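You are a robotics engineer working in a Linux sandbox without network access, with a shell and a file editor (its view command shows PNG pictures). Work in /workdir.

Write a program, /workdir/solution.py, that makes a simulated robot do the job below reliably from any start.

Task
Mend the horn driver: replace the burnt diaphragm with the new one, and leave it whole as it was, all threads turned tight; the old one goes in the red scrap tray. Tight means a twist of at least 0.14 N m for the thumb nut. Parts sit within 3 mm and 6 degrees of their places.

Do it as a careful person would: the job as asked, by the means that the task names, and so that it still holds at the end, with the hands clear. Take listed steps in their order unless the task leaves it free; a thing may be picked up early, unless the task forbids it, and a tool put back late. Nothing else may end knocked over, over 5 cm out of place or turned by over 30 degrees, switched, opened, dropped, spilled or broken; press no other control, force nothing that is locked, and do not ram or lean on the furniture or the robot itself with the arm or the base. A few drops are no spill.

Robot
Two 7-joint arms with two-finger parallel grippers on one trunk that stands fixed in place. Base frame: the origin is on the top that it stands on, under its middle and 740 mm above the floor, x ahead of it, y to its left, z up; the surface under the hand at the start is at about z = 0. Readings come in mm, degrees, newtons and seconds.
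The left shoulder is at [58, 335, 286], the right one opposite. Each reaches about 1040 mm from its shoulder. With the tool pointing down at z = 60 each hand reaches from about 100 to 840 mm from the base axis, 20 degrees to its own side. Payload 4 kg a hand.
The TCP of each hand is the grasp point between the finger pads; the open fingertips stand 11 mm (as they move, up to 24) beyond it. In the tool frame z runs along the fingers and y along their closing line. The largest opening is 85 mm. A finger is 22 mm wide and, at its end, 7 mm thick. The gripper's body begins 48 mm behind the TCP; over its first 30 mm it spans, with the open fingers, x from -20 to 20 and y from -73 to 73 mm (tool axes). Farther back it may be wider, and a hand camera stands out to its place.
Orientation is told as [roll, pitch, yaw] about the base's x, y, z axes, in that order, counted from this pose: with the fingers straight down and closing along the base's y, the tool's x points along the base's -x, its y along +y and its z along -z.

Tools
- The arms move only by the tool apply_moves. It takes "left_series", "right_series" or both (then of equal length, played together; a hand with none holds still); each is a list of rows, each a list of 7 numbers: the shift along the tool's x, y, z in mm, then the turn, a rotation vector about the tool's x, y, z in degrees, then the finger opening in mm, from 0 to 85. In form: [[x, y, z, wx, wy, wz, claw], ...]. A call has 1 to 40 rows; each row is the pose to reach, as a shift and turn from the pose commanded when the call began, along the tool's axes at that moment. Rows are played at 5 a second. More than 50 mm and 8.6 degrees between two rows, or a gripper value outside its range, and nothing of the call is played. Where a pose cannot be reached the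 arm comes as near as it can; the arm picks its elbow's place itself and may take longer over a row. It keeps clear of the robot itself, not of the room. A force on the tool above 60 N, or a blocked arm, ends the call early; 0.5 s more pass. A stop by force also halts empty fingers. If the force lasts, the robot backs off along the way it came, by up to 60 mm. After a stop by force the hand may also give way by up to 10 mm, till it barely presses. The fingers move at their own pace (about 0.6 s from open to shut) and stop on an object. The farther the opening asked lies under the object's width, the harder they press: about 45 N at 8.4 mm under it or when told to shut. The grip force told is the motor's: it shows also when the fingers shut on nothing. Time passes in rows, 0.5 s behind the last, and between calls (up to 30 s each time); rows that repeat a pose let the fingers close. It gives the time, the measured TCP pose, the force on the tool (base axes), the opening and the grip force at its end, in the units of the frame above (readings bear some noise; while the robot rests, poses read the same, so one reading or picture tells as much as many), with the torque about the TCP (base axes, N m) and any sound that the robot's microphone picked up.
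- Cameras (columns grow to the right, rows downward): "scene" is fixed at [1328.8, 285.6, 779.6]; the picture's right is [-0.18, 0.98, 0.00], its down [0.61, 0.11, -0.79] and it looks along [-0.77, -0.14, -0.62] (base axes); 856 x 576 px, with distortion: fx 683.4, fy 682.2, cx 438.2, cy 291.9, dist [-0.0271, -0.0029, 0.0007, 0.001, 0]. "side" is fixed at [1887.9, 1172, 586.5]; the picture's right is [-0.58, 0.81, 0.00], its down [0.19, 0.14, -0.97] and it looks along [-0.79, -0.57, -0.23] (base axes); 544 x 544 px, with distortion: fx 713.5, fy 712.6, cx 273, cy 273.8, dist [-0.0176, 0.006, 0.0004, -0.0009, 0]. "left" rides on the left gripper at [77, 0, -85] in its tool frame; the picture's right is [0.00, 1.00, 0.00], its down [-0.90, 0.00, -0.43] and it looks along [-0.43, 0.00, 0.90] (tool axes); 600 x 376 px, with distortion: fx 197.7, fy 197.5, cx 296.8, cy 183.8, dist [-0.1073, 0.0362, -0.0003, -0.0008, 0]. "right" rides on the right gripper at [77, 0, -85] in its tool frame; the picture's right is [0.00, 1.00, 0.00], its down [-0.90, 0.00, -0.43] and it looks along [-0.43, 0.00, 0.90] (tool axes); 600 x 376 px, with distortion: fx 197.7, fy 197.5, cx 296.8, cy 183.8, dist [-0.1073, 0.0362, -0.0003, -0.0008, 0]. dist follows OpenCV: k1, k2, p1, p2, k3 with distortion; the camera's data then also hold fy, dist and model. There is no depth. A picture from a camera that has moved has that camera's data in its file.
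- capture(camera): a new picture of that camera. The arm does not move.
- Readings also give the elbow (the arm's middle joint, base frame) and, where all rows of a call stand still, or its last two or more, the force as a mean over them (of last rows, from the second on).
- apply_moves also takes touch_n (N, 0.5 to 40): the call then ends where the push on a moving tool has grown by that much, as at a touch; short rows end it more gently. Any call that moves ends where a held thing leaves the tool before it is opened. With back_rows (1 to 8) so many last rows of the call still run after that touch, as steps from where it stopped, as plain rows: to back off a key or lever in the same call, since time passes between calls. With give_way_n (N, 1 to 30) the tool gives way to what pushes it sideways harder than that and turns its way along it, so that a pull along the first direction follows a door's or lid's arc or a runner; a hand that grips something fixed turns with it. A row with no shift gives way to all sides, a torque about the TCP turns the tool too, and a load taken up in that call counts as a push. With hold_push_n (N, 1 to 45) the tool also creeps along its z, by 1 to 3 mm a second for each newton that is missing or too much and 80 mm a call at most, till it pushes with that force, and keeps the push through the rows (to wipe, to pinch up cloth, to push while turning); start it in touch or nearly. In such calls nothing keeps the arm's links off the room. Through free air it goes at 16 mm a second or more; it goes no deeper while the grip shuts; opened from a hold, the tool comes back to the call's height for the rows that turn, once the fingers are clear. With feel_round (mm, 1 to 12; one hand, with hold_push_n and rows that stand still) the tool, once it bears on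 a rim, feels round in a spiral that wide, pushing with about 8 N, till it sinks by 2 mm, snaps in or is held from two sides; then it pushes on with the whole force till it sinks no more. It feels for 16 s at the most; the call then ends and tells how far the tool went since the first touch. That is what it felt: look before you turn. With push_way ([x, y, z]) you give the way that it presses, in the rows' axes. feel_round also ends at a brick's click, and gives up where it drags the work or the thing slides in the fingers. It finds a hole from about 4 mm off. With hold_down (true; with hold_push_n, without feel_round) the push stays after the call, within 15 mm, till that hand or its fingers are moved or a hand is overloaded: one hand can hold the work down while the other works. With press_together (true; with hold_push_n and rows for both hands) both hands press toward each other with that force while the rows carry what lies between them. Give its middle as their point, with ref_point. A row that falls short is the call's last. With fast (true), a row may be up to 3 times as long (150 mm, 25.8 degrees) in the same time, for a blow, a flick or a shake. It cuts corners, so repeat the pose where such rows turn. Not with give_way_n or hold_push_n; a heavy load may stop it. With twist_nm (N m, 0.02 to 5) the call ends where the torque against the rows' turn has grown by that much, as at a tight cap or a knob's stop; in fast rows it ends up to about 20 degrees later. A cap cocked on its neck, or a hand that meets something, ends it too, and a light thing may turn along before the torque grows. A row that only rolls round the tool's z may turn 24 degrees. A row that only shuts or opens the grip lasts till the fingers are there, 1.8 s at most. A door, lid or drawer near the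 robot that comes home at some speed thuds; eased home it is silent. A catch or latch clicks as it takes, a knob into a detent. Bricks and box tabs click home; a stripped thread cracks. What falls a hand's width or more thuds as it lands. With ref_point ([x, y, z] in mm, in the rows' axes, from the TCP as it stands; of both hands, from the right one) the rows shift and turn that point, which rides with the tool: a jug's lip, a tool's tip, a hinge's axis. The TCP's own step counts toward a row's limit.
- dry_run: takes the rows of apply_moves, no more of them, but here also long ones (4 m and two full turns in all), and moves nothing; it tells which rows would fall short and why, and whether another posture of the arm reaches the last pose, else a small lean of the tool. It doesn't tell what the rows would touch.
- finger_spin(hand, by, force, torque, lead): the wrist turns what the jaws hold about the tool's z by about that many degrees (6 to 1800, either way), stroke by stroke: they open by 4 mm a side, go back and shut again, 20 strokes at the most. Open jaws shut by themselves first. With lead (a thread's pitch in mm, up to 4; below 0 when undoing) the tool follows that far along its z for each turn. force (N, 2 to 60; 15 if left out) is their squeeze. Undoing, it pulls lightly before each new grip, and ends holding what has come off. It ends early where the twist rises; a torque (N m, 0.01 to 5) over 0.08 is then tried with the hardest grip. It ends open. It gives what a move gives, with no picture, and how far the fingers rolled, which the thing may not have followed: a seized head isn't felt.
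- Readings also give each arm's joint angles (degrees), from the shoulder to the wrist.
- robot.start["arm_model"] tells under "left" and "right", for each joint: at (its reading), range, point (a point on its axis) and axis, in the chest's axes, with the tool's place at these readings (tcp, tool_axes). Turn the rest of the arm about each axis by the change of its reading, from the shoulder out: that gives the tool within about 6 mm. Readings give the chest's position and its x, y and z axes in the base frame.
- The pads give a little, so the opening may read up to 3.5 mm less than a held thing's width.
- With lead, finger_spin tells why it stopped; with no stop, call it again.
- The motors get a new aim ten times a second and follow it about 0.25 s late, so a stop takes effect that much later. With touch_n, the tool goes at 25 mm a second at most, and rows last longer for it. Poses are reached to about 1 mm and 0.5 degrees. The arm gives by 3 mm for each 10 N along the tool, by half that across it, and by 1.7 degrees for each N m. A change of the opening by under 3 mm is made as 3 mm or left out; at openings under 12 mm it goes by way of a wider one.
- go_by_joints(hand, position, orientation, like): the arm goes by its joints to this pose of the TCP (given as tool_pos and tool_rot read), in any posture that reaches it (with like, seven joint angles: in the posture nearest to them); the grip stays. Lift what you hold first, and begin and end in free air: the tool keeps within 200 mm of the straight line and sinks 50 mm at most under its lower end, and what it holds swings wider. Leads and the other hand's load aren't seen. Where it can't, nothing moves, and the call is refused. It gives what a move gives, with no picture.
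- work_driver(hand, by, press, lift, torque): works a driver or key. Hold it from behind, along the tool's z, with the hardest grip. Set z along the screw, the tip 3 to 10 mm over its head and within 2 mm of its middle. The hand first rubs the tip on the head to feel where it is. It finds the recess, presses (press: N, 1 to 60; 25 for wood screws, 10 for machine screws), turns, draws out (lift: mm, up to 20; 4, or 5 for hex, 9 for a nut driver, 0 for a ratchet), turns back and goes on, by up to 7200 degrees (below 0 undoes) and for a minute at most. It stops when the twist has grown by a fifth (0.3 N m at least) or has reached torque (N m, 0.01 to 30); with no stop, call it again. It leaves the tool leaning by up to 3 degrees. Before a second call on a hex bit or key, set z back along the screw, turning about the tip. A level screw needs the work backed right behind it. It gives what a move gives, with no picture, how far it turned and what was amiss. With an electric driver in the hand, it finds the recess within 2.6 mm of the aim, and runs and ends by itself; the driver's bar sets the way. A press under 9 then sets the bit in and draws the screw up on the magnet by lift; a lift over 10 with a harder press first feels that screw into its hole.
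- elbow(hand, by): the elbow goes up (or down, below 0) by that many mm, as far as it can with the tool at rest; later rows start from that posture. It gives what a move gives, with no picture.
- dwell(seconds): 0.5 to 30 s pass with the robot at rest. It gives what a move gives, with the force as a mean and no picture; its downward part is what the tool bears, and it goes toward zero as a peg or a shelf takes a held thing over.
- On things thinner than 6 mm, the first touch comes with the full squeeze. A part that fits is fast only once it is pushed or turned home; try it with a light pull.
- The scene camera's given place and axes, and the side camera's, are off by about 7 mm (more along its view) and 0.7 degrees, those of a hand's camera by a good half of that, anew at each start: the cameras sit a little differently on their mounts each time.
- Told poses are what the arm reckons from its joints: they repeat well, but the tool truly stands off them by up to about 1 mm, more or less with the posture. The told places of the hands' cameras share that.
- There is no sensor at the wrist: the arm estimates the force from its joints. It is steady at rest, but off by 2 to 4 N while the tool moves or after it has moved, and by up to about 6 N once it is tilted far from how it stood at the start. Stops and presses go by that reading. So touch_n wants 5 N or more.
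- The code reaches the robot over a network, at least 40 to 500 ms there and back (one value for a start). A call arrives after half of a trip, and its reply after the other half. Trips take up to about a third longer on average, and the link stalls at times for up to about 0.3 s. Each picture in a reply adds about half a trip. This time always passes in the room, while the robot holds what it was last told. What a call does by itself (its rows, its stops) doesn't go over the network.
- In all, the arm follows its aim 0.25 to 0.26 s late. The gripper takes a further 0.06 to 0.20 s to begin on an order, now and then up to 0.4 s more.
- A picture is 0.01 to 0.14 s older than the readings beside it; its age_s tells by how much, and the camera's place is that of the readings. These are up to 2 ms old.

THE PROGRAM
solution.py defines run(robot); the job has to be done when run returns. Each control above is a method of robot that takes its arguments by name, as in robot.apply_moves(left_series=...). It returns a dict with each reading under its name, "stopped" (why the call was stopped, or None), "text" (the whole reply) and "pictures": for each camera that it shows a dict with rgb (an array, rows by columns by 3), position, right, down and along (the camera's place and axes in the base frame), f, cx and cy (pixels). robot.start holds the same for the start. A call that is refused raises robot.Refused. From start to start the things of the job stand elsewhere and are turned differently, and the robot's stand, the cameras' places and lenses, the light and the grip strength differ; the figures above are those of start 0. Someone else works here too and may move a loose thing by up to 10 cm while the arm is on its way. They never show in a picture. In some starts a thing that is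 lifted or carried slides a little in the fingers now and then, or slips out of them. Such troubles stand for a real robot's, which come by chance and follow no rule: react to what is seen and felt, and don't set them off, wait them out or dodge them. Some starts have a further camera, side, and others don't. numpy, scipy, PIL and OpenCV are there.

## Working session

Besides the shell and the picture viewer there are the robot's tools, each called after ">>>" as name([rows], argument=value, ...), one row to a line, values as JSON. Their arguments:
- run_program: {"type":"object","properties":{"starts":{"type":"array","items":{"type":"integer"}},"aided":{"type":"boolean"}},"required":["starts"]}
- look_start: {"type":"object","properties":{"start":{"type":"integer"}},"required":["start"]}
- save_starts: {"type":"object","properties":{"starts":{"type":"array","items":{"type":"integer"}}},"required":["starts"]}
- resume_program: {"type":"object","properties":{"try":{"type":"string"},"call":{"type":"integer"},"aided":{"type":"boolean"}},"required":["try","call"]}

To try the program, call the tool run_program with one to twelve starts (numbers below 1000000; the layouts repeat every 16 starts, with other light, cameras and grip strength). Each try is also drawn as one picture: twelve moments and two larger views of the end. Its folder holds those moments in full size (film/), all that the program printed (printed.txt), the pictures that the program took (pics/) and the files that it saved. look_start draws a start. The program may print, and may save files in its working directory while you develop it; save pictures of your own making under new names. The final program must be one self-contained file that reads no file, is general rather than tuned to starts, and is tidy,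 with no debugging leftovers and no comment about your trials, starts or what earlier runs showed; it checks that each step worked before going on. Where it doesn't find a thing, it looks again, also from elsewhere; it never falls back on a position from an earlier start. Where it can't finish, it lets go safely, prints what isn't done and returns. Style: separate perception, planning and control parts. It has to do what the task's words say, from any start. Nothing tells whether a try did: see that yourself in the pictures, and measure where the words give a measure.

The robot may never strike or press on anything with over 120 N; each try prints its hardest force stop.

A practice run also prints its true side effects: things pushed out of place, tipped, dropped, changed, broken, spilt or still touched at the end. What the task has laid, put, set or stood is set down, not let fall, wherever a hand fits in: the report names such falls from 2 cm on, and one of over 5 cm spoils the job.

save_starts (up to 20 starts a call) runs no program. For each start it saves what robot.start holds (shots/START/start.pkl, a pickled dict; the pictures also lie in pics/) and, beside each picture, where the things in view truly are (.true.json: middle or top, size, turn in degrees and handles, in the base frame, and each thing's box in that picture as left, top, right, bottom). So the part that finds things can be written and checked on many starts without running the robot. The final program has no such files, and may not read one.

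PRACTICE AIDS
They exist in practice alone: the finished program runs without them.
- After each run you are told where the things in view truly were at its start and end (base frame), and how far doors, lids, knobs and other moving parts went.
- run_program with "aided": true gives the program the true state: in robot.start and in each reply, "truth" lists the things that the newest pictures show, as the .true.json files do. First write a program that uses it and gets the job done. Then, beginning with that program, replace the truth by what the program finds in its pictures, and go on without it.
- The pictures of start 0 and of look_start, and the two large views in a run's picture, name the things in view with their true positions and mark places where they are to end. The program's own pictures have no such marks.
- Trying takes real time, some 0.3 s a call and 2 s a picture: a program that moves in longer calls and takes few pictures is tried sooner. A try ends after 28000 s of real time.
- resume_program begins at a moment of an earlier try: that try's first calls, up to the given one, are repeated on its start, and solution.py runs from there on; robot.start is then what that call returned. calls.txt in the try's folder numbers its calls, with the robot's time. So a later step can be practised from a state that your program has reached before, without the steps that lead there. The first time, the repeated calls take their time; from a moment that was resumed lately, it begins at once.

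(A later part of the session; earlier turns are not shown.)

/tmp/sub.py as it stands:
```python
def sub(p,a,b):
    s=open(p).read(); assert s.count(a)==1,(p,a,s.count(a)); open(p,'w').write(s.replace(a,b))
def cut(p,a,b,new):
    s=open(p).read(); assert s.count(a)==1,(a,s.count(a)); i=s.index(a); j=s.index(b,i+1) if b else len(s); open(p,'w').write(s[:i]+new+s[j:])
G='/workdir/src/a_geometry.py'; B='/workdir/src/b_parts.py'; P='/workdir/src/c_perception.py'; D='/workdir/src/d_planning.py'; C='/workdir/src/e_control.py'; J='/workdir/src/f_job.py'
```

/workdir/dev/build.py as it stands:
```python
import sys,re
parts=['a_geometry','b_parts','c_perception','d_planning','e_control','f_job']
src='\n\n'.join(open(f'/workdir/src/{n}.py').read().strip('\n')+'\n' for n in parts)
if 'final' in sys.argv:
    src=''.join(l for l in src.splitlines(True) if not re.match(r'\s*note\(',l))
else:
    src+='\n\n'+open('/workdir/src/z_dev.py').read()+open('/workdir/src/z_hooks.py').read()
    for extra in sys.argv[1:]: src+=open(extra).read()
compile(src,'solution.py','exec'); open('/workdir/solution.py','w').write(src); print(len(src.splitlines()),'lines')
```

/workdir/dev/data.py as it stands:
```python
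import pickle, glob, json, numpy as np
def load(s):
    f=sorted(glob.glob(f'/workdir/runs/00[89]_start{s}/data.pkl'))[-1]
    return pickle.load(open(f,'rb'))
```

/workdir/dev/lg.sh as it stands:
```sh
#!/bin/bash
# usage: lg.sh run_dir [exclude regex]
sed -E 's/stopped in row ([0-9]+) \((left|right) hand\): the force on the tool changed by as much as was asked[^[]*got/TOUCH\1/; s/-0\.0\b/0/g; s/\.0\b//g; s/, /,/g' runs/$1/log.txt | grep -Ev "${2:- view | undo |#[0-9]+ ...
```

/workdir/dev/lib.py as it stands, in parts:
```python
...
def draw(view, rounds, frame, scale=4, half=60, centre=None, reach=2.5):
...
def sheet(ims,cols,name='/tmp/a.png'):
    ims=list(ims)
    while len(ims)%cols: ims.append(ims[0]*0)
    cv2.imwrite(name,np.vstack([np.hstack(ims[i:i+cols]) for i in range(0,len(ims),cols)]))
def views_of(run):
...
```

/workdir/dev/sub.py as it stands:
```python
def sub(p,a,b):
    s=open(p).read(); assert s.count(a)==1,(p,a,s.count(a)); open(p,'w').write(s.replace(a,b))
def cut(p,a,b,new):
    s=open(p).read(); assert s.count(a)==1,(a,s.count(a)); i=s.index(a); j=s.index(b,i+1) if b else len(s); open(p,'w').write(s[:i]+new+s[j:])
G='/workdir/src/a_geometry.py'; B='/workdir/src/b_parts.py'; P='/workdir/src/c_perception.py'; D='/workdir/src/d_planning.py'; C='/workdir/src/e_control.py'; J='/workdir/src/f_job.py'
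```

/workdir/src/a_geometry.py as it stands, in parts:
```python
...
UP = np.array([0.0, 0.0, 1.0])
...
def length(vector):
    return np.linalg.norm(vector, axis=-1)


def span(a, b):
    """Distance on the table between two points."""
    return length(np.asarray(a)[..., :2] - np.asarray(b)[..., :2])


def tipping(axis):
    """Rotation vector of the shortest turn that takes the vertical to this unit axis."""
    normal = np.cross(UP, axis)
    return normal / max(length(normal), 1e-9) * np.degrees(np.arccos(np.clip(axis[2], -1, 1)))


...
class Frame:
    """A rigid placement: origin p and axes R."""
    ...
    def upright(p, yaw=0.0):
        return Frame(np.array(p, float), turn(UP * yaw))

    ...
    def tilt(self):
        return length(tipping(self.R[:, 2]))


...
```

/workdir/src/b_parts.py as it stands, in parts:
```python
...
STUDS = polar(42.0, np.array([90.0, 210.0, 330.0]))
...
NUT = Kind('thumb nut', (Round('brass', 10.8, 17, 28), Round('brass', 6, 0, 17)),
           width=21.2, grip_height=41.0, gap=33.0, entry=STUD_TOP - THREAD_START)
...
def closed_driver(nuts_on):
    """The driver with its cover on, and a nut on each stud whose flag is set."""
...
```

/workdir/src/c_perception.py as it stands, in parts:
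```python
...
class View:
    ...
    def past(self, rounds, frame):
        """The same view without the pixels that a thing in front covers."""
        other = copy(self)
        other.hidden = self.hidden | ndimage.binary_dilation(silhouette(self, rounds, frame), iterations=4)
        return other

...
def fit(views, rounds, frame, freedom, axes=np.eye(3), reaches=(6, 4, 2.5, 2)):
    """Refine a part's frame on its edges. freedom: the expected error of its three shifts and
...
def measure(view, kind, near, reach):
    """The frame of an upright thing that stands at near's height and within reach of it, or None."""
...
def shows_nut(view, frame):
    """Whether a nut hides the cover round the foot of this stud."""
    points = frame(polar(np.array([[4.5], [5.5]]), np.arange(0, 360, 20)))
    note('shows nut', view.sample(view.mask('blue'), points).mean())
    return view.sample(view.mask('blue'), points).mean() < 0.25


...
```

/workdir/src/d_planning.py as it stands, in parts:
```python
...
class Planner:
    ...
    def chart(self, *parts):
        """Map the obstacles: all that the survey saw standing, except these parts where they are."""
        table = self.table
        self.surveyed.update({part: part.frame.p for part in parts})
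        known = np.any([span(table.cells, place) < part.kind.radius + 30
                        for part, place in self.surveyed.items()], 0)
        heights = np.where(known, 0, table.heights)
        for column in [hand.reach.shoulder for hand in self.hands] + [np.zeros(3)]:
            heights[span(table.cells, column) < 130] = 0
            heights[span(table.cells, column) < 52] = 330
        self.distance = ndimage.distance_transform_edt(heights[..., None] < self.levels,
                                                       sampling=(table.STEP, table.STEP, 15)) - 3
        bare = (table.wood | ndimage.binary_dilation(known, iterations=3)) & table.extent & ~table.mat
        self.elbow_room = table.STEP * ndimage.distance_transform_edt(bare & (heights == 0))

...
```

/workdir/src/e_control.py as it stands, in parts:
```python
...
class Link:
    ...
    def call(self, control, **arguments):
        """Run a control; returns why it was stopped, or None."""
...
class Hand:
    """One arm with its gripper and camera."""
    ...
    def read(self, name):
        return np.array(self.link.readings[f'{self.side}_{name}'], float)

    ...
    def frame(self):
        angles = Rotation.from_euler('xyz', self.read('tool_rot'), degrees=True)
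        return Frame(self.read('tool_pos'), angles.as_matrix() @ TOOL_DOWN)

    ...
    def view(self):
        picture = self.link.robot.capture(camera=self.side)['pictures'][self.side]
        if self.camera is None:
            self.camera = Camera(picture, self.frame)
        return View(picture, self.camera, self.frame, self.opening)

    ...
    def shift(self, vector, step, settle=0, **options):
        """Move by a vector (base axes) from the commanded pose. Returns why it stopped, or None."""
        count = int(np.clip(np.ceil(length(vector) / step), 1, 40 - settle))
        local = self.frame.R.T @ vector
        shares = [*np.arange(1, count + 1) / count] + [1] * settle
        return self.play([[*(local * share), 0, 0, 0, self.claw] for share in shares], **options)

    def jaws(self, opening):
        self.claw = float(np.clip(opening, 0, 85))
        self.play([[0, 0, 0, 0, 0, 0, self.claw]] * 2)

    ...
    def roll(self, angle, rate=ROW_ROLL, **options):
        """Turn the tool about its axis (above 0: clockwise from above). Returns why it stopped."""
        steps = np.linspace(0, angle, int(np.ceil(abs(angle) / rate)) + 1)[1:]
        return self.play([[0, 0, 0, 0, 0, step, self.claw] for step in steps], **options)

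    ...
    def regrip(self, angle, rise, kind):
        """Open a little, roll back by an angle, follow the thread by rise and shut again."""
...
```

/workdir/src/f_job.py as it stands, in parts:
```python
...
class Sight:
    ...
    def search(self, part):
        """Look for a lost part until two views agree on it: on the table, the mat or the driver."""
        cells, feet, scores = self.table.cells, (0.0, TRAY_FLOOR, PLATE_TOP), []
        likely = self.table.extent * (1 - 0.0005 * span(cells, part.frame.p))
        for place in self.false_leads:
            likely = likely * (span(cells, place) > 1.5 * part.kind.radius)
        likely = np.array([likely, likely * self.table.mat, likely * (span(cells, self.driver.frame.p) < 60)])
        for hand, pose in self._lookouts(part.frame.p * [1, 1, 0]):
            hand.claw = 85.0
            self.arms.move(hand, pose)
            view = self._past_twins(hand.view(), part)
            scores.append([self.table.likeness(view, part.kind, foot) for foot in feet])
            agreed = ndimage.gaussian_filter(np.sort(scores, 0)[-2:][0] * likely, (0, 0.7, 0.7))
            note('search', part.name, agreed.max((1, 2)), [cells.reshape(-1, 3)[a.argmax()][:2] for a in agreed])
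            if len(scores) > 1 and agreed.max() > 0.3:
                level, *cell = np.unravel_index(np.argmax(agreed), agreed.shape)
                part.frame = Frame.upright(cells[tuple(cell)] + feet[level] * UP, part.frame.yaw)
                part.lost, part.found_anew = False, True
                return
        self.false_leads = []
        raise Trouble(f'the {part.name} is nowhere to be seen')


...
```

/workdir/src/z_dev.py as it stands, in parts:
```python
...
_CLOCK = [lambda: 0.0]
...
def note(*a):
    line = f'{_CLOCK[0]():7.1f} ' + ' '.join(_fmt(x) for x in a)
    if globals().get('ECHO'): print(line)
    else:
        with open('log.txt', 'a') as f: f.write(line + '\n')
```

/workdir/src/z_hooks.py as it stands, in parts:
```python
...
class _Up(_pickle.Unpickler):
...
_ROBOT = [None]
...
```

View /tmp/a.png

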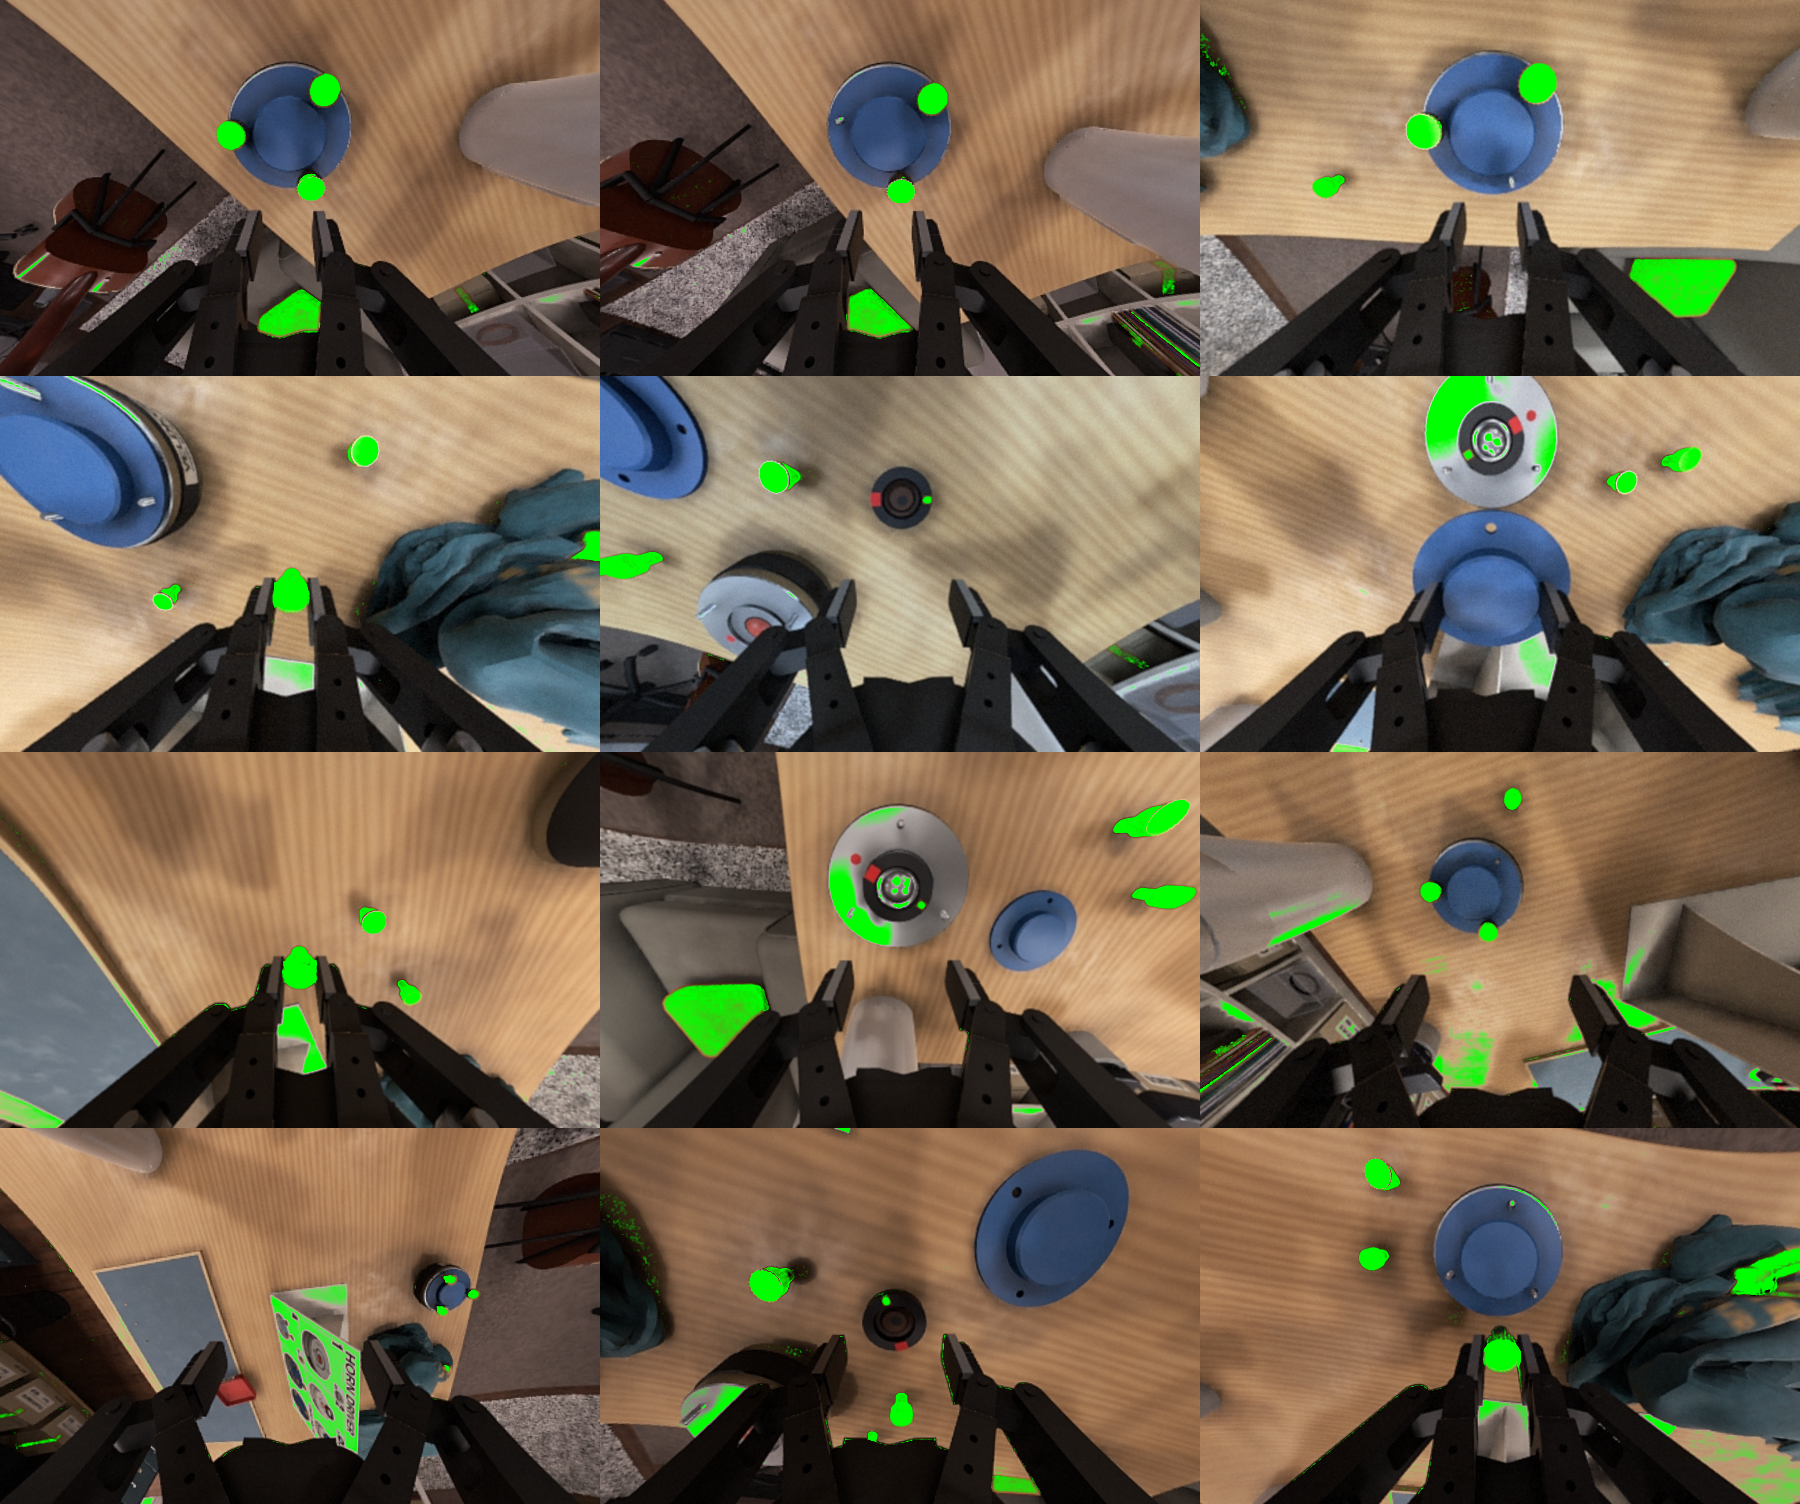

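```bash
cd /workdir && python3 - <<'E'
exec(open('/workdir/dev/sub.py').read())
sub(D,"        heights = np.where(known, 0, table.heights)\n","        self.heights = heights = np.where(known, 0, table.heights)\n")
sub(J,"likely = self.table.extent * (1 - 0.0005 * span(cells, part.frame.p))","likely = (self.table.extent & (self.planner.heights < 70)) * (1 - 0.0005 * span(cells, part.frame.p))")
E
python3 dev/build.py; cat > /tmp/t.py <<'E'
exec(open('/workdir/dev/lib.py').read())
for run,i,F in (('011_start12',18,Frame.upright([220.63,518.27,0],-46.45)),('011_start12',20,Frame.upright([220.93,518.67,0],-46.8)),('011_start4',18,Frame.upright([243.06,252.05,0],-57.62))):
    v=views_of(run)[i]
    print([shows_nut(v,F@Frame.upright(s+57*UP)) for s in STUDS])
    measure(v,closed_driver([i!=20,1,1]),F,20)
E
python3 /tmp/t.py
```

```text
2088 lines
    0.0 shows nut 0.06
    0.0 shows nut 0.0
    0.0 shows nut 0.0
[np.True_, np.True_, np.True_]
    0.0 measure horn driver [220.63, 518.27, 0.0] -46.45 0.8 1.0 0.89
    0.0 shows nut 0.85
    0.0 shows nut 0.0
    0.0 shows nut 0.0
[np.False_, np.True_, np.True_]
    0.0 measure horn driver [220.91, 518.66, 0.0] -46.78 0.83 0.99 0.88
    0.0 shows nut 0.0
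    0.0 shows nut 0.08
    0.0 shows nut 0.01
[np.True_, np.True_, np.True_]
    0.0 measure horn driver [243.05, 252.05, 0.0] -57.62 0.83 1.0 0.84
```

>>> run_program(starts=[4,12,10,11], aided=true)

```text
start 4: the program ran to its end; ended at 1150 s after 394 calls; force stops 0; side effects: none; picture: runs/012_start4/film.png
truly, at the start (base frame, mm): horn driver middle [243.0, 252.0, 34.0], turned -178.0 degrees; new diaphragm middle [718.0, -367.0, 27.0], turned 0.0 degrees; driver back cover middle [243.0, 252.0, 62.0], turned -178.0 degrees; thumb nut middle [245.0, 210.0, 71.0], turned -178.0 degrees; thumb nut middle [279.0, 275.0, 71.0], turned -178.0 degrees; thumb nut middle [206.0, 272.0, 71.0], turned -178.0 degrees; red scrap tray top [838.0, -258.0, 15.0], turned 0.0 degrees; horn driver leaflet middle [642.0, 18.0, 133.0], turned -9.0 degrees; teal tour t-shirt middle [734.0, 349.0, 41.0], its own corners (two of the hem, then the upper outer ends) [[690.0, 213.0, 2.0], [716.0, 349.0, 1.0], [811.0, 263.0, 3.0], [655.0, 279.0, 1.0]], the middle of its top edge [743.0, 488.0, 9.0], 13% lying open
truly, at the end (base frame, mm): horn driver middle [243.0, 252.0, 34.0], turned -178.0 degrees; new diaphragm middle [244.0, 252.0, 59.0], turned -177.0 degrees; driver back cover middle [243.0, 253.0, 61.0], turned -177.0 degrees; thumb nut middle [245.0, 210.0, 71.0], turned -85.0 degrees; thumb nut middle [279.0, 275.0, 71.0], turned -57.0 degrees; thumb nut middle [206.0, 272.0, 71.0], turned -154.0 degrees; burnt diaphragm middle [831.0, -269.0, 23.0], turned 60.0 degrees; red scrap tray top [837.0, -263.0, 15.0], turned 0.0 degrees
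The horn driver is mended.
t 1150.4

start 12: the program ran to its end; ended at 1270 s after 400 calls; force stops 0; side effects: none; picture: runs/012_start12/film.png
truly, at the start (base frame, mm): horn driver middle [220.0, 518.0, 34.0], turned -166.0 degrees; new diaphragm middle [681.0, -272.0, 27.0], turned 1.0 degrees; driver back cover middle [220.0, 518.0, 62.0], turned -166.0 degrees; thumb nut middle [230.0, 477.0, 71.0], turned -166.0 degrees; thumb nut middle [251.0, 547.0, 71.0], turned -166.0 degrees; thumb nut middle [180.0, 530.0, 71.0], turned -166.0 degrees; red scrap tray top [645.0, -148.0, 15.0], turned 149.0 degrees; horn driver leaflet middle [481.0, 141.0, 133.0], turned 8.0 degrees; teal tour t-shirt middle [584.0, 449.0, 41.0], its own corners (two of the hem, then the upper outer ends) [[540.0, 313.0, 2.0], [566.0, 449.0, 1.0], [661.0, 363.0, 3.0], [505.0, 379.0, 1.0]], the middle of its top edge [593.0, 588.0, 9.0], 13% lying open; horn driver work board middle [520.0, -214.0, 10.0], turned 1.0 degrees; scrap tray middle [645.0, -148.0, 24.0], turned 149.0 degrees
truly, at the end (base frame, mm): horn driver middle [220.0, 518.0, 34.0], turned -167.0 degrees; new diaphragm middle [221.0, 518.0, 59.0], turned -166.0 degrees; driver back cover middle [220.0, 519.0, 61.0], turned -167.0 degrees; thumb nut middle [230.0, 477.0, 71.0], turned -91.0 degrees; thumb nut middle [251.0, 547.0, 71.0], turned 129.0 degrees; thumb nut middle [180.0, 531.0, 71.0], turned -104.0 degrees; burnt diaphragm middle [645.0, -147.0, 23.0], turned 180.0 degrees; red scrap tray top [645.0, -147.0, 15.0], turned 149.0 degrees
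The horn driver is mended.
t 1269.8

start 10: the program ran to its end; ended at 715 s after 288 calls; force stops 0; side effects: none; picture: runs/012_start10/film.png
truly, at the start (base frame, mm): horn driver middle [265.0, 325.0, 34.0], turned 153.0 degrees; new diaphragm middle [693.0, -412.0, 27.0], turned -2.0 degrees; driver back cover middle [265.0, 325.0, 62.0], turned 153.0 degrees; thumb nut middle [246.0, 288.0, 71.0], turned 153.0 degrees; thumb nut middle [306.0, 328.0, 71.0], turned 153.0 degrees; thumb nut middle [241.0, 360.0, 71.0], turned 153.0 degrees; red scrap tray top [742.0, -291.0, 15.0], turned -41.0 degrees; horn driver leaflet middle [665.0, -43.0, 133.0], turned 8.0 degrees
truly, at the end (base frame, mm): horn driver middle [259.0, 317.0, 34.0], turned 165.0 degrees; new diaphragm middle [259.0, 317.0, 59.0], turned 164.0 degrees; driver back cover middle [260.0, 316.0, 62.0], turned 165.0 degrees; thumb nut middle [440.0, 160.0, 14.0], turned -90.0 degrees; thumb nut middle [275.0, 55.0, 14.0], turned -86.0 degrees; thumb nut middle [229.0, 347.0, 75.0], turned 89.0 degrees; burnt diaphragm middle [742.0, -291.0, 23.0], turned 93.0 degrees; red scrap tray top [743.0, -291.0, 15.0], turned -41.0 degrees
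the thread of thumb nut 1 has not caught; trying again
the fingers met something on their way down to the thumb nut 1; trying again
the fingers met something on their way down to the thumb nut 1; trying again
the thumb nut 1 slipped out of the fingers; trying again
the fingers met something on their way down to the thumb nut 1; trying again
Stopped, as the fingers met something on their way down to the thumb nut 1. Not done: screw on thumb nut 1; screw on thumb nut 2; screw on thumb nut 3; check the driver; check the tray.
t 715.1

start 11: the program ran to its end; ended at 1150 s after 430 calls; force stops 0; side effects: none; picture: runs/012_start11/film.png
truly, at the start (base frame, mm): horn driver middle [497.0, 366.0, 34.0], turned -169.0 degrees; new diaphragm middle [803.0, -250.0, 27.0], turned -1.0 degrees; driver back cover middle [497.0, 366.0, 62.0], turned -169.0 degrees; thumb nut middle [505.0, 325.0, 71.0], turned -169.0 degrees; thumb nut middle [529.0, 393.0, 71.0], turned -169.0 degrees; thumb nut middle [457.0, 380.0, 71.0], turned -169.0 degrees; red scrap tray top [737.0, -83.0, 15.0], turned -77.0 degrees; horn driver leaflet middle [586.0, 129.0, 133.0], turned 5.0 degrees
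truly, at the end (base frame, mm): horn driver middle [497.0, 366.0, 34.0], turned -169.0 degrees; new diaphragm middle [497.0, 366.0, 59.0], turned -170.0 degrees; driver back cover middle [498.0, 365.0, 61.0], turned -169.0 degrees; thumb nut middle [505.0, 325.0, 71.0], turned -131.0 degrees; thumb nut middle [529.0, 393.0, 71.0], turned 95.0 degrees; thumb nut middle [457.0, 380.0, 71.0], turned -89.0 degrees; burnt diaphragm middle [737.0, -83.0, 23.0], turned 178.0 degrees; red scrap tray top [737.0, -83.0, 15.0], turned -77.0 degrees
The horn driver is mended.
t 1149.8
```

```bash
cd /workdir; dev/lg.sh 012_start10 ' undo | elbow | bare | move | view ' 230 | sed -n '/screw on thumb nut 1/,$p' | sed -E 's/\| *stopped.*//; s/(stopped in row [0-9]+ .{60}).*/\1/' | head -70 | cut -c1-170
```

```text
  596.5 STEP screw on thumb nut 1
  596.5    state 8 call 221
  596.5 turner thumb nut 1 [('right',-195,-5,22),('left',-91,-41,-inf)]
  599.2 spot thumb nut 1 [334.83,114.9,0] 0.91
  601 nut [334.93,114.96,0] 0 [335.28,114.89,21.48] [0.87,0.67] 0.64 0.92
  605.2 sink [0.63,-0.74,0]
  607.1 sink [-0.77,0.46,0]
  614.8 held thumb nut [-0.52,-0.11,41.1] [0.25,0.39,-0.12] [0,0.01,0] 1
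  614.8 measure horn driver [264.52,325.41,0] 33.91 0.89 0.99 0.9
  618.7 sink [-0.17,-0.07,0]
  621.5    #236 apply_moves TOUCH11
  621.5 touch TOUCH11 -0.28 [0.4,0.3,1]
  621.5 fit thumb nut 1 [0.1,0.19,-0.28] [0.4,0.3,1]
  627 started [241,360.2,102.5,-194.7,0.1,-0.03] [0.6,-1,4.5] [-0.1,0.17,0.12]
  628.8 TROUBLE the thread of thumb nut 1 has not caught
  631.1    #239 apply_moves stopped in row 6 (right hand): the arm was blocked; the commanded pose is now
  634 turner thumb nut 1 [('right',-195,-5,22),('left',-91,-41,-inf)]
  636.8 spot thumb nut 1 [235.89,356.05,62.02] 0.88
  640.5 nut [236.08,356.32,106.97] 0 [235.41,356.88,86.23] [0.71,0.73] 0.6 0.59
  644.6    #247 apply_moves TOUCH6
  644.6 TROUBLE the fingers met something on their way down to the thumb nut 1
  647.2 turner thumb nut 1 [('right',-195,-5,22),('left',-91,-41,-inf)]
  651.4 spot thumb nut 1 [239.04,353.28,78.97] 0.73
  654.3 nut [235.55,356.81,105.03] 0 [235.42,357.28,85.53] [0.69,0.7] 0.58 0.74
  659.1    #255 apply_moves TOUCH6
  659.1 TROUBLE the fingers met something on their way down to the thumb nut 1
  661.6 turner thumb nut 1 [('right',-195,-5,22),('left',-91,-41,-inf)]
  665.8 spot thumb nut 1 [238.51,353.77,77.03] 0.75
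  668.8 nut [235.28,356.7,116.34] 0 [235.24,357.35,85.57] [0.69,0.71] 0.6 0.66
  674 sink [-0.52,-0.5,0]
  679.3    #266 apply_moves stopped in row 5 (right hand): the held thing left the tool; the commanded po
  679.3 TROUBLE the thumb nut 1 slipped out of the fingers
  679.3 turner thumb nut 1 [('right',-195,-5,22),('left',-91,-41,-inf)]
  683.3 search thumb nut 1 [0.98,0,0.77] [[225,340],[-100,-800],[230,345]]
  686.1 search thumb nut 1 [0.92,0,0.72] [[230,340],[-100,-800],[230,345]]
  688.9 spot thumb nut 1 [239.96,345.96,0] 0.74
  690.6 nut [229.5,346.74,104.96] 0 [229.96,346.7,81.93] [0.72,0.76] 0.6 0.82
  694.5    #276 apply_moves TOUCH6
  694.5 TROUBLE the fingers met something on their way down to the thumb nut 1
  697 turner thumb nut 1 [('right',-195,-5,22),('left',-91,-41,-inf)]
  698.7 spot thumb nut 1 [226.46,346.7,76.96] 0.64
  700.5 nut [229.58,346.59,104.47] 0 [229.86,346.54,81.33] [0.69,0.71] 0.58 0.83
  704.1    #284 apply_moves TOUCH6
  704.1 TROUBLE the fingers met something on their way down to the thumb nut 1
```

```bash
cd /workdir && for s in 4 12 11; do echo == $s; dev/lg.sh 012_start$s | grep -E "tighten.*True|TROUBLE|fit |felt|started|down burnt|finger_spin" | sed -E 's/\| *stopped.*//' | cut -c1-150; done
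```

```text
== 4
  522.9 down burnt diaphragm 0.35 [-0.2,0.3,2.7]
  552.5 down burnt diaphragm 1.4 [0.6,1.8,1.8]
  557.3 STEP fit the new diaphragm
  590.8 fit new diaphragm [0.63,0.01,0.86] [-0.6,-0.2,1.5]
  595.4 STEP fit the cover
  623.9 fit cover [0.45,0.61,0.02] [0.7,-0.7,1.6]
  654.7 fit thumb nut 1 [0.78,-0.28,-0.53] [-0.3,-0.2,1.7]
  660.4 started [279.3,274.7,102.2,-199.8,0.25,-0.2] [-0.8,-1.9,5.1] [-0.16,0.03,0.1]
  771.4    #287 finger_spin the twist at the wrist rose to the torque asked for fingers rolled: 99 | strokes: 3 
  771.4 tighten 190.19 57.9 True 1 [278.5,275.2,98.4,-67.8] 0.1
  785.3    #289 finger_spin the twist at the wrist rose to the torque asked for fingers rolled: 1 | strokes: 2 
  785.3 tighten 186.99 3.2 True 2 [278.1,274.8,97.9,-13] 0
  813.2 fit thumb nut 2 [0.42,-0.37,-0.29] [-0.8,0,2.2]
  817.5 started [206.8,271.4,102.7,-203.9,-0.14,0.17] [-0.3,-3.3,4.8] [-0.16,-0.03,0.03]
  940.8    #338 finger_spin the twist at the wrist rose to the torque asked for fingers rolled: 87 | strokes: 3 
  940.8 tighten 194.9 39.7 True 1 [206.3,271.2,98.4,-103.4] 0
  954.8    #340 finger_spin the twist at the wrist rose to the torque asked for fingers rolled: 11 | strokes: 2 
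  954.8 tighten 178.4 16.5 True 2 [206.4,270.9,98.4,-80] 0
  984.5 fit thumb nut 3 [0.19,-0.12,-0.49] [-0.1,-1.7,1.1]
  990.2 started [245.2,210.2,102.8,-199.1,0,0] [-0.7,-1.6,6.2] [-0.08,-0.05,0.01]
 1098.8    #381 finger_spin the twist at the wrist rose to the torque asked for fingers rolled: 90 | strokes: 3 
 1098.8 tighten 194.8 52.5 True 1 [244.7,210.1,98.1,-61.3] 0.1
 1113.9    #383 finger_spin the twist at the wrist rose to the torque asked for fingers rolled: 22 | strokes: 2 
 1113.9 tighten 163.8 31 True 1 [244.5,210.3,99,-39.9] 0.1
 1127    #385 finger_spin the twist at the wrist rose to the torque asked for fingers rolled: 2 | strokes: 2 
 1127 tighten 161.4 2.4 True 2 [243.8,210.4,98.7,-11.1] 0.1
== 12
  535 down burnt diaphragm 0.62 [-0.4,-0.3,2.3]
  602.6 down burnt diaphragm 1.35 [-1.1,1.2,0.3]
  608.2 STEP fit the new diaphragm
  688.8 fit new diaphragm [0.2,-0.55,0.39] [0.5,-1.8,1.9]
  694 STEP fit the cover
  721.7 fit cover [-0.26,0.53,0.28] [-0.9,0.4,1.5]
  760.7 fit thumb nut 1 [0.17,-0.47,-0.29] [0,-0.5,1.3]
  766.6 started [252,546.5,102.1,-221.3,0.12,0.29] [-1.2,-1.6,5.4] [-0.06,0.17,-0.06]
  878    #301 finger_spin the twist at the wrist rose to the torque asked for fingers rolled: 73 | strokes: 3 
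  878 tighten 153.7 88.4 True 1 [251.7,547.1,98.5,-119.8] 0.1
  892.8    #303 finger_spin the twist at the wrist rose to the torque asked for fingers rolled: 2 | strokes: 2 
  892.8 tighten 149.7 4 True 2 [252.2,546.8,98.1,-35.3] 0.1
  926.5 fit thumb nut 2 [0.07,0.87,4.65] [-0.3,1,1.5]
  938.2 felt thumb nut 2 [-0.03,-0.83,-0.45] [0.9,1.4,2.6]
  945.7 started [180.9,530.8,102.4,-211.9,-0.23,0.38] [-0.2,0,4.3] [-0.1,-0.08,-0.11]
 1059.2    #347 finger_spin the twist at the wrist rose to the torque asked for fingers rolled: 73 | strokes: 3 
 1059.2 tighten 149.2 95.9 True 1 [180.1,531.2,99,-117] 0
 1074.1    #349 finger_spin the twist at the wrist rose to the torque asked for fingers rolled: 2 | strokes: 2 
 1074.1 tighten 141.79 7.4 True 2 [180.2,530.8,97.9,-28.5] 0
 1108.9 fit thumb nut 3 [-0.03,-0.39,-0.52] [-1.9,0.2,2.8]
 1114.8 started [229.7,477.9,102.6,-229,0,0] [-0.5,-4,4.2] [0.07,0,0.05]
 1235.6    #390 finger_spin the twist at the wrist rose to the torque asked for fingers rolled: 90 | strokes: 3 
 1235.6 tighten 210.1 34.6 True 1 [229.6,478.1,98.7,-73.5] 0.2
 1250    #392 finger_spin the twist at the wrist rose to the torque asked for fingers rolled: 2 | strokes: 2 
 1250 tighten 204.1 6 True 2 [229.3,477.6,98.9,-44.9] 0
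== 11
  480.1 down burnt diaphragm 0.25 [-1.3,-0.4,1]
  534 down burnt diaphragm 1.11 [-0.7,0.3,0.1]
  539.6 STEP fit the new diaphragm
  606.4 fit new diaphragm [0.15,0.24,0.48] [1.5,-0.4,2.2]
  610.5 STEP fit the cover
  633 fit cover [-0.22,-0.7,-0.39] [-1.8,0.3,-0.9]
  665.7 fit thumb nut 1 [-0.11,0.2,-0.56] [-0.6,0.1,0.7]
  671.2 started [528.6,393.2,101.7,-262,0.11,-0.09] [-1.6,-0.8,6.4] [0.36,-0.23,0.4]
  773.7    #317 finger_spin the twist at the wrist rose to the torque asked for fingers rolled: 99 | strokes: 3 
  773.7 tighten 198.2 48.5 True 1 [527.9,394.6,98.8,-120.8] 0.1
  788.4    #319 finger_spin the twist at the wrist rose to the torque asked for fingers rolled: 22 | strokes: 2 
  788.4 tighten 175.2 23 True 1 [528,394.5,98.6,-95.4] 0
  802.4    #321 finger_spin the twist at the wrist rose to the torque asked for fingers rolled: 21 | strokes: 2 
  802.4 tighten 147.2 28 True 1 [528.2,394.9,97.9,-100.5] 0.1
  815.5    #323 finger_spin the twist at the wrist rose to the torque asked for fingers rolled: 1 | strokes: 2 
  815.5 tighten 146.4 0.8 True 2 [528,395.1,98.3,-73] 0.2
  845.4 fit thumb nut 2 [-0.52,0.46,-0.53] [-0.6,0.2,0.6]
  851 started [456.8,379.5,102.9,-263.3,0,0] [-2.4,1,5.7] [-0.02,-0.02,0.34]
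  952    #366 finger_spin the twist at the wrist rose to the torque asked for fingers rolled: 99 | strokes: 3 
  952 tighten 197.4 50.7 True 1 [456.6,380.7,98.3,-124.1] 0
  967.2    #368 finger_spin the twist at the wrist rose to the torque asked for fingers rolled: 31 | strokes: 2 
  967.2 tighten 196.2 1.2 True 2 [456.6,380.1,98.3,-74.2] 0.1
  997.1 fit thumb nut 3 [-0.03,0.15,-0.36] [-1.4,-1.2,1.1]
 1001.4 started [504.8,325.5,103.1,-220.6,0.09,-0.21] [-2.8,-1.2,6.6] [0.13,0.02,0.26]
 1115.6    #419 finger_spin the twist at the wrist rose to the torque asked for fingers rolled: 67 | strokes: 3 
 1115.6 tighten 139.7 90.3 True 1 [503.8,325.6,98.3,-170.8] 0.1
 1128.9    #421 finger_spin the twist at the wrist rose to the torque asked for fingers rolled: 2 | strokes: 2 
 1128.9 tighten 135.4 4.3 True 2 [504,325.8,98.3,-85.2] 0
```

```bash
cd /workdir && for r in 012_start10 012_start4 011_start14; do echo == $r; dev/lg.sh $r ' xxx ' 150 | grep -A1 -E "undo (199|2[0-9])[0-9.]{1,4} " | grep -v '^--' | cut -c1-120 | head -22; done; grep -n -i "pull" runs/005_start0/printed.txt | cut -c1-260 | head; sed -n '237,240p' runs/012_start10/calls.txt; grep "#239" runs/012_start10/log.txt | cut -c1-400
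```

```text
== 012_start10
  186.5 undo 2090 [241.6,360.4,101.7,-4.4,0.19,-0.12] [-0.8,-0.6,-0.4] [0.13,-0.34,-0.08]
  188.2    #65 apply_moves TOUCH5
  198.8 undo 2280 [240.8,360,102.4,-4.8,0.32,0.17] [-1,-0.6,-1.2] [0.19,-0.09,0.06]
  205.5    #72 view 19 right [391,111,111,-5] horn driv [264,325,34] 153; new diaph [693,-412,27] -2; driver ba [264,325
  311.6 undo 2090 [245.7,287.9,102.1,-6.5,0.12,0.19] [-3.7,-2.7,-1.6] [0.3,0.05,0.04]
  313.2    #104 apply_moves TOUCH5
  322.5 undo 2280 [245.9,287.9,102.6,-6.9,0.2,-0.02] [-1.7,-0.6,0.1] [0.31,0,-0.04]
  329.2 elbow [158.26,-3.58,532.57] [293.9,-24.1,455.9] [163,-3.9,531]
  449.4 undo 2090 [306.2,328.2,101.7,-10.5,-0.04,0.31] [-0.3,-1.9,-0.8] [0.44,0.1,-0.02]
  450.9    #144 apply_moves TOUCH5
  462 undo 2280 [306.1,328.5,101.5,-10.4,-0.04,-0.2] [-0.7,-0.7,0.1] [0.1,-0.09,0.07]
  468.7    #151 view 23 right [330,45,110,-10] horn driv [265,325,34] 154; new diaph [693,-412,27] -2; driver ba [265,32
== 012_start4
  180.3 undo 2090 [278.9,274.4,102.2,-9.7,0.2,-0.03] [-0.9,-1.3,0.8] [0.11,0.09,0.02]
  182    #64 apply_moves TOUCH5
  191.8 undo 2280 [279.2,274.9,103.4,-9.6,0,0] [0.3,-2.5,3] [-0.05,0.28,0.09]
  198.7 elbow [175.44,-9.8,533.36] [309,-37.9,459] [200,-18.9,532]
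  232.3 undo 280 [206.3,270.9,98.5,-63.8,-0.27,-0.36] [-2.7,-3.2,3.3] [-0.19,-0.26,-0.03]
  239.2 undo 420 [206.5,271.2,98.9,-64,-0.09,-0.27] [-1.1,-2.2,2.8] [0,-0.11,0.1]
  318.8 undo 2100 [206.4,271.4,101.7,-63.9,-0.09,-0.27] [-2.5,-0.8,0.1] [0.13,-0.25,-0.02]
  320.4    #112 apply_moves TOUCH4
  328.1 undo 2240 [206.9,271.4,103.6,-63.8,-0.09,0.4] [-1.4,-0.4,2.7] [-0.16,-0.19,0.08]
  335.1 elbow [136.96,-15.2,554.35] [292,-30.1,468.9] [154.9,-18.9,552.9]
  443.8 undo 2090 [245.2,209.9,102.5,-8.8,0.4,-0.06] [-1.8,-4.1,0.7] [-0.16,0.19,0.16]
  445.4    #152 apply_moves TOUCH5
  455.2 undo 2280 [246,210.2,102.9,-8.9,0.3,-0.05] [-1.6,-0.2,0.1] [-0.06,0.02,0.03]
  462.5 elbow [153.83,-55.65,590.89] [354,-85,461.2] [180.9,-65.3,588.9]
== 011_start14
  183.7 undo 2090 [466.1,312.8,102.6,-82.5,0.13,-0.19] [-4,2.8,-1.1] [0.21,0.19,-0.11]
  185.1    #67 apply_moves TOUCH3
  194.5 undo 2280 [466.3,311.6,103.4,-82.3,0.2,0.03] [-4.7,3,0.2] [0.22,0.3,0.07]
  202.1 elbow [240.09,321.92,665.87] [289.9,60.1,512] [240.1,281.9,662.7]
  306.9 undo 2090 [422.9,251.2,102.2,-91.9,-0.11,-0.2] [-3.3,-0.5,-0.3] [-0.11,0.18,-0.03]
  308.4    #107 apply_moves TOUCH4
  317.5 undo 2280 [423.3,251.5,103.4,-92.2,-0.1,-0.1] [-0.9,-2.8,-0.8] [0.12,0.3,-0.03]
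  324.9 elbow [212.01,298.03,676.74] [217.9,34,540.9] [204,258.2,674.9]
  359.9 undo 270 [494.7,245.5,98.7,-70.6,-0.15,-0.48] [0,0.5,1.1] [-0.05,0.26,-0.07]
  365.1 undo 360 [494.8,245.3,98.7,-70.8,-0.18,-0.38] [-0.1,-1,-0.5] [0.07,0.11,-0.07]
  466.4 undo 2070 [495,244.9,102.5,-70.7,-0.31,-0.32] [-0.1,-2.6,-1.3] [0.07,-0.13,-0.05]
  468.1    #171 apply_moves TOUCH4
  474.2 undo 2160 [495.2,245,103.4,-70.7,-0.28,-0.42] [0.3,-1.9,0.4] [0.17,0.14,-0.07]
  481.2 elbow [259.85,291.33,653.93] [251,92.1,576.1] [254.9,259.1,651.9]
32:pull left t 361.2 [403.3, 369.3, 102.7] [0.2, 0.1, -90.1] F [0.3, 0.3, 0.1] T [0.05, 0.01, 0.02] open 21.2 26.2 J [30.9, 30.2, 51.6, 123.6, -35.8, 42.2, -45.2] stop stopped in row 3 (left hand): the force on the tool changed by as much as was asked; the com
36:pull left t 370.8 [403.5, 369.8, 109.5] [-0.1, -0.1, -89.8] F [-0.3, -1.4, -0.6] T [0.28, -0.03, 0.21] open 21.2 26.2 J [31.4, 29.7, 52.5, 122.8, -34.6, 43.9, -46.4] stop None []
70:pull left t 486.8 [344.9, 413.1, 102.6] [-0.2, 0.0, -89.7] F [0.3, 0.1, 2.1] T [0.1, 0.1, -0.08] open 21.2 26.1 J [-67.5, 50.5, -82.1, 128.8, 60.5, 61.5, -140.9] stop stopped in row 3 (left hand): the force on the tool changed by as much as was asked; the c
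74:pull left t 498.2 [345.2, 413.0, 108.9] [-0.1, 0.2, -89.7] F [2.2, -0.7, 1.6] T [0.17, 0.29, -0.29] open 21.2 26.5 J [-68.1, 51.2, -84.5, 128.4, 60.3, 63.6, -141.4] stop None []
237 627.0 s apply_moves
238 628.8 s apply_moves
239 631.1 s apply_moves
240 632.7 s apply_moves
  631.1    #239 apply_moves stopped in row 6 (right hand): the arm was blocked; the commanded pose is now the measured one stops so far: 1 | stopped in row 6 (right hand): the arm was blocked; the commanded pose is now the measured one
```

```bash
cd /workdir && python3 - <<'E'
exec(open('/workdir/dev/sub.py').read())
sub(G,"        return length(tipping(self.R[:, 2]))","        return np.degrees(np.arccos(np.clip(self.R[2, 2], -1, 1)))")
E
cat > /tmp/exp.py <<'E'

def run(robot):
    _ROBOT[0] = robot
    rep = _Up(_gzip.open('/workdir/runs/012_start10/state1.pkl')).load()
    hand = rep.arms.hands[0]; _CLOCK[0] = lambda: hand.link.readings['t']
    hand.link.call('dwell', seconds=0.5); hand.claw = NUT.width - Hand.SQUEEZE
    def test(tag):
        hand.view(); z = hand.frame.p[2]
        hand.shift(6 * UP, 2, settle=2); note(tag, hand.pose, hand.frame.p[2] - z, hand.read('force'))
        hand.view()
        hand.shift((z - hand.frame.p[2]) * UP, 2, settle=2)
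    for k in range(4):
        test('attached')
        if k < 3: hand.roll(62)
    hand.roll(-186)
    hand.regrip(190, 0.5, NUT); hand.roll(-190)
    hand.regrip(190, 0.3, NUT); hand.view()
    for k in range(4):
        test('free')
        if k < 3: hand.roll(-62)
    for k in range(3):
        hand.jaws(31); hand.link.call('dwell', seconds=2); hand.view()
        hand.regrip(186, 0, NUT); note('regrip', hand.opening); hand.roll(-186)
    hand.view()
    _pickle.dump(_VIEWS, open('views.pkl', 'wb'))
E
python3 dev/build.py /tmp/exp.py
```

```text
2113 lines
```

>>> resume_program(try="012_start10", call=64, aided=true)

```text
start 10: the program ran to its end; ended at 282 s after 60 calls; force stops 0; side effects: none; picture: runs/013_start10/film.png
truly, at the start (base frame, mm): horn driver middle [265.0, 325.0, 34.0], turned 153.0 degrees; new diaphragm middle [693.0, -412.0, 27.0], turned -2.0 degrees; driver back cover middle [265.0, 325.0, 62.0], turned 153.0 degrees; thumb nut middle [246.0, 288.0, 71.0], turned 153.0 degrees; thumb nut middle [306.0, 328.0, 71.0], turned 153.0 degrees; thumb nut middle [241.0, 360.0, 71.0], turned 153.0 degrees; red scrap tray top [742.0, -291.0, 15.0], turned -41.0 degrees; horn driver leaflet middle [665.0, -43.0, 133.0], turned 8.0 degrees
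truly, at the end (base frame, mm): horn driver middle [262.0, 324.0, 34.0], turned 157.0 degrees; new diaphragm middle [693.0, -412.0, 27.0], turned -2.0 degrees; driver back cover middle [262.0, 324.0, 62.0], turned 157.0 degrees; thumb nut middle [245.0, 285.0, 71.0], turned 157.0 degrees; thumb nut middle [304.0, 328.0, 71.0], turned 157.0 degrees; thumb nut middle [237.0, 357.0, 76.0], turned 78.0 degrees; red scrap tray top [742.0, -291.0, 15.0], turned -41.0 degrees
```

```bash
cd /workdir; dev/lg.sh 013_start10 xxx 300 | sed -E 's/new diaph[^;]*;//; s/driver ba[^;]*;//; s/red scrap.*//; s/thumb nut \[(24[3-7],28|30)[^;]*;//g' | cut -c1-140; cat > /tmp/t.py <<'E'
exec(open('/workdir/dev/lib.py').read())
vs=views_of('013_start10'); ims=[]
for a in (0,2,4,6,9,11,13,15):
    F=Frame.upright([264.5,325.4,0],33.9); K=closed_driver([0,1,1]); out=[]
    for v in vs[a:a+2]:
        w=v.past(NUT.rounds,Frame.upright(v.tool.p-41*UP))
        F,s=fit([w],K.shape,F,(2,2,3,3,3,2)); out+=[F(STUDS[0]+57*UP).round(2),round(F.tilt,1),round(s,2)]
        if a in (0,4,6): ims.append(draw(w,K.shape,F,2,130,v.tool([40,0,30])))
    print(a,*out,round(out[3][2]-out[0][2],2))
for v in vs[17:20]: ims.append(draw(v,NUT.shape,Frame.upright(v.tool.p-41*UP),5,52))
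sheet(ims,3)
E
python3 /tmp/t.py
```

```text
  187.6    #2 view 0 right [242,360,102,-4] horn driv [265,325,34] 153;     thumb nut [241,360,76] 82; 
  189.4 attached [241.5,360.3,102,-4.6,0.18,-0.22] 0 [0.6,3.9,-8.1]
  189.4    #4 view 1 right [242,360,102,-5] horn driv [264,325,34] 153;     thumb nut [241,360,76] 82; 
  192.2    #7 view 2 right [241,360,102,-67] horn driv [264,325,34] 153;     thumb nut [241,360,75] 20; 
  193.9 attached [240.5,359.9,101.7,-66.6,-0.13,0.05] -0.2 [3.3,1.8,-10.7]
  193.9    #9 view 3 right [240,360,102,-67] horn driv [264,325,34] 154;     thumb nut [241,360,76] 20; 
  196.9    #12 view 4 right [239,360,102,-129] horn driv [264,325,34] 154;     thumb nut [240,360,75] -42; 
  198.6 attached [238.1,358.5,102,-128.6,-0.56,0.58] 0.2 [-0.3,3.9,-9.5]
  198.6    #14 view 5 right [238,358,102,-129] horn driv [263,324,34] 156;     thumb nut [238,359,75] -42; 
  201.6    #17 view 6 right [238,359,102,-191] horn driv [263,324,34] 156;     thumb nut [238,359,75] -105; 
  203.3 attached [237.8,358.6,102.2,-190.7,-0.63,0.42] 0.3 [-1.6,4.1,-11.1]
  203.3    #19 view 7 right [238,359,102,-191] horn driv [263,324,34] 156;     thumb nut [238,358,75] -105; 
  224.3    #25 view 8 right [240,360,126,-195] horn driv [262,324,34] 157;     thumb nut [237,357,76] 78; 
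  224.3    #26 view 9 right [240,360,126,-195] horn driv [262,324,34] 157;     thumb nut [237,357,76] 78; 
  226.2 free [240.8,359.8,132.1,-194.8,0.26,-0.17] 6.5 [0.7,-1.4,-1.3]
  226.2    #28 view 10 right [241,360,132,-195] horn driv [262,324,34] 157;     thumb nut [237,357,76] 78; 
  229.6    #31 view 11 right [241,360,125,-133] horn driv [262,324,34] 157;     thumb nut [237,357,76] 78; 
  231.3 free [241,360.5,131.3,-132.9,0.29,-0.13] 5.9 [-0.4,-1,-1.1]
  231.3    #33 view 12 right [241,360,131,-133] horn driv [262,324,34] 157;     thumb nut [237,357,76] 78; 
  234.7    #36 view 13 right [241,360,126,-71] horn driv [262,324,34] 157;     thumb nut [237,357,76] 78; 
  236.5 free [241.1,360,131,-70.9,0.32,0] 5.4 [0.3,-1.3,-1.1]
  236.5    #38 view 14 right [241,360,131,-71] horn driv [262,324,34] 157;     thumb nut [237,357,76] 78; 
  239.9    #41 view 15 right [241,360,126,-9] horn driv [262,324,34] 157;     thumb nut [237,357,76] 78; 
  241.7 free [240.8,360.2,131.7,-8.9,0.21,0.07] 5.9 [0.3,-1.6,-0.9]
  241.7    #43 view 16 right [241,360,132,-9] horn driv [262,324,34] 157;     thumb nut [237,357,76] 78; 
  247.3    #47 view 17 right [241,360,126,-9] horn driv [262,324,34] 157;     thumb nut [237,357,76] 78; 
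  252.3 regrip 12.4
  260.2    #52 view 18 right [240,360,126,-9] horn driv [262,324,34] 157;     thumb nut [237,357,76] 78; 
  265.3 regrip 12.4
  273    #57 view 19 right [241,360,126,-9] horn driv [262,324,34] 157;     thumb nut [237,357,76] 78; 
  278.2 regrip 12.4
  282    #60 view 20 right [241,360,126,-9] horn driv [262,324,34] 157;     thumb nut [237,357,76] 78; 
0 [241.33 360.21  59.12] 1.9 0.92 [241.3  360.17  59.41] 2.1 0.87 0.29
2 [241.21 359.87  58.17] 0.9 0.77 [240.62 360.21  57.93] 1.3 0.74 -0.24
4 [238.6  357.78  57.35] 1.1 0.91 [237.07 356.58  57.68] 0.8 0.91 0.33
6 [238.   358.15  56.82] 0.2 0.82 [237.94 357.84  57.04] 0.1 0.8 0.22
9 [238.21 357.92  58.32] 1.5 0.6 [236.35 356.75  56.62] 0.3 0.75 -1.7
11 [236.71 356.07  56.25] 0.0 0.78 [237.22 356.63  55.82] 0.8 0.78 -0.43
13 [239.74 358.23  57.49] 2.0 0.74 [239.52 358.38  57.72] 1.7 0.71 0.23
15 [238.6  357.76  57.02] 0.6 0.7 [238.48 357.67  57.07] 0.8 0.7 0.05
```

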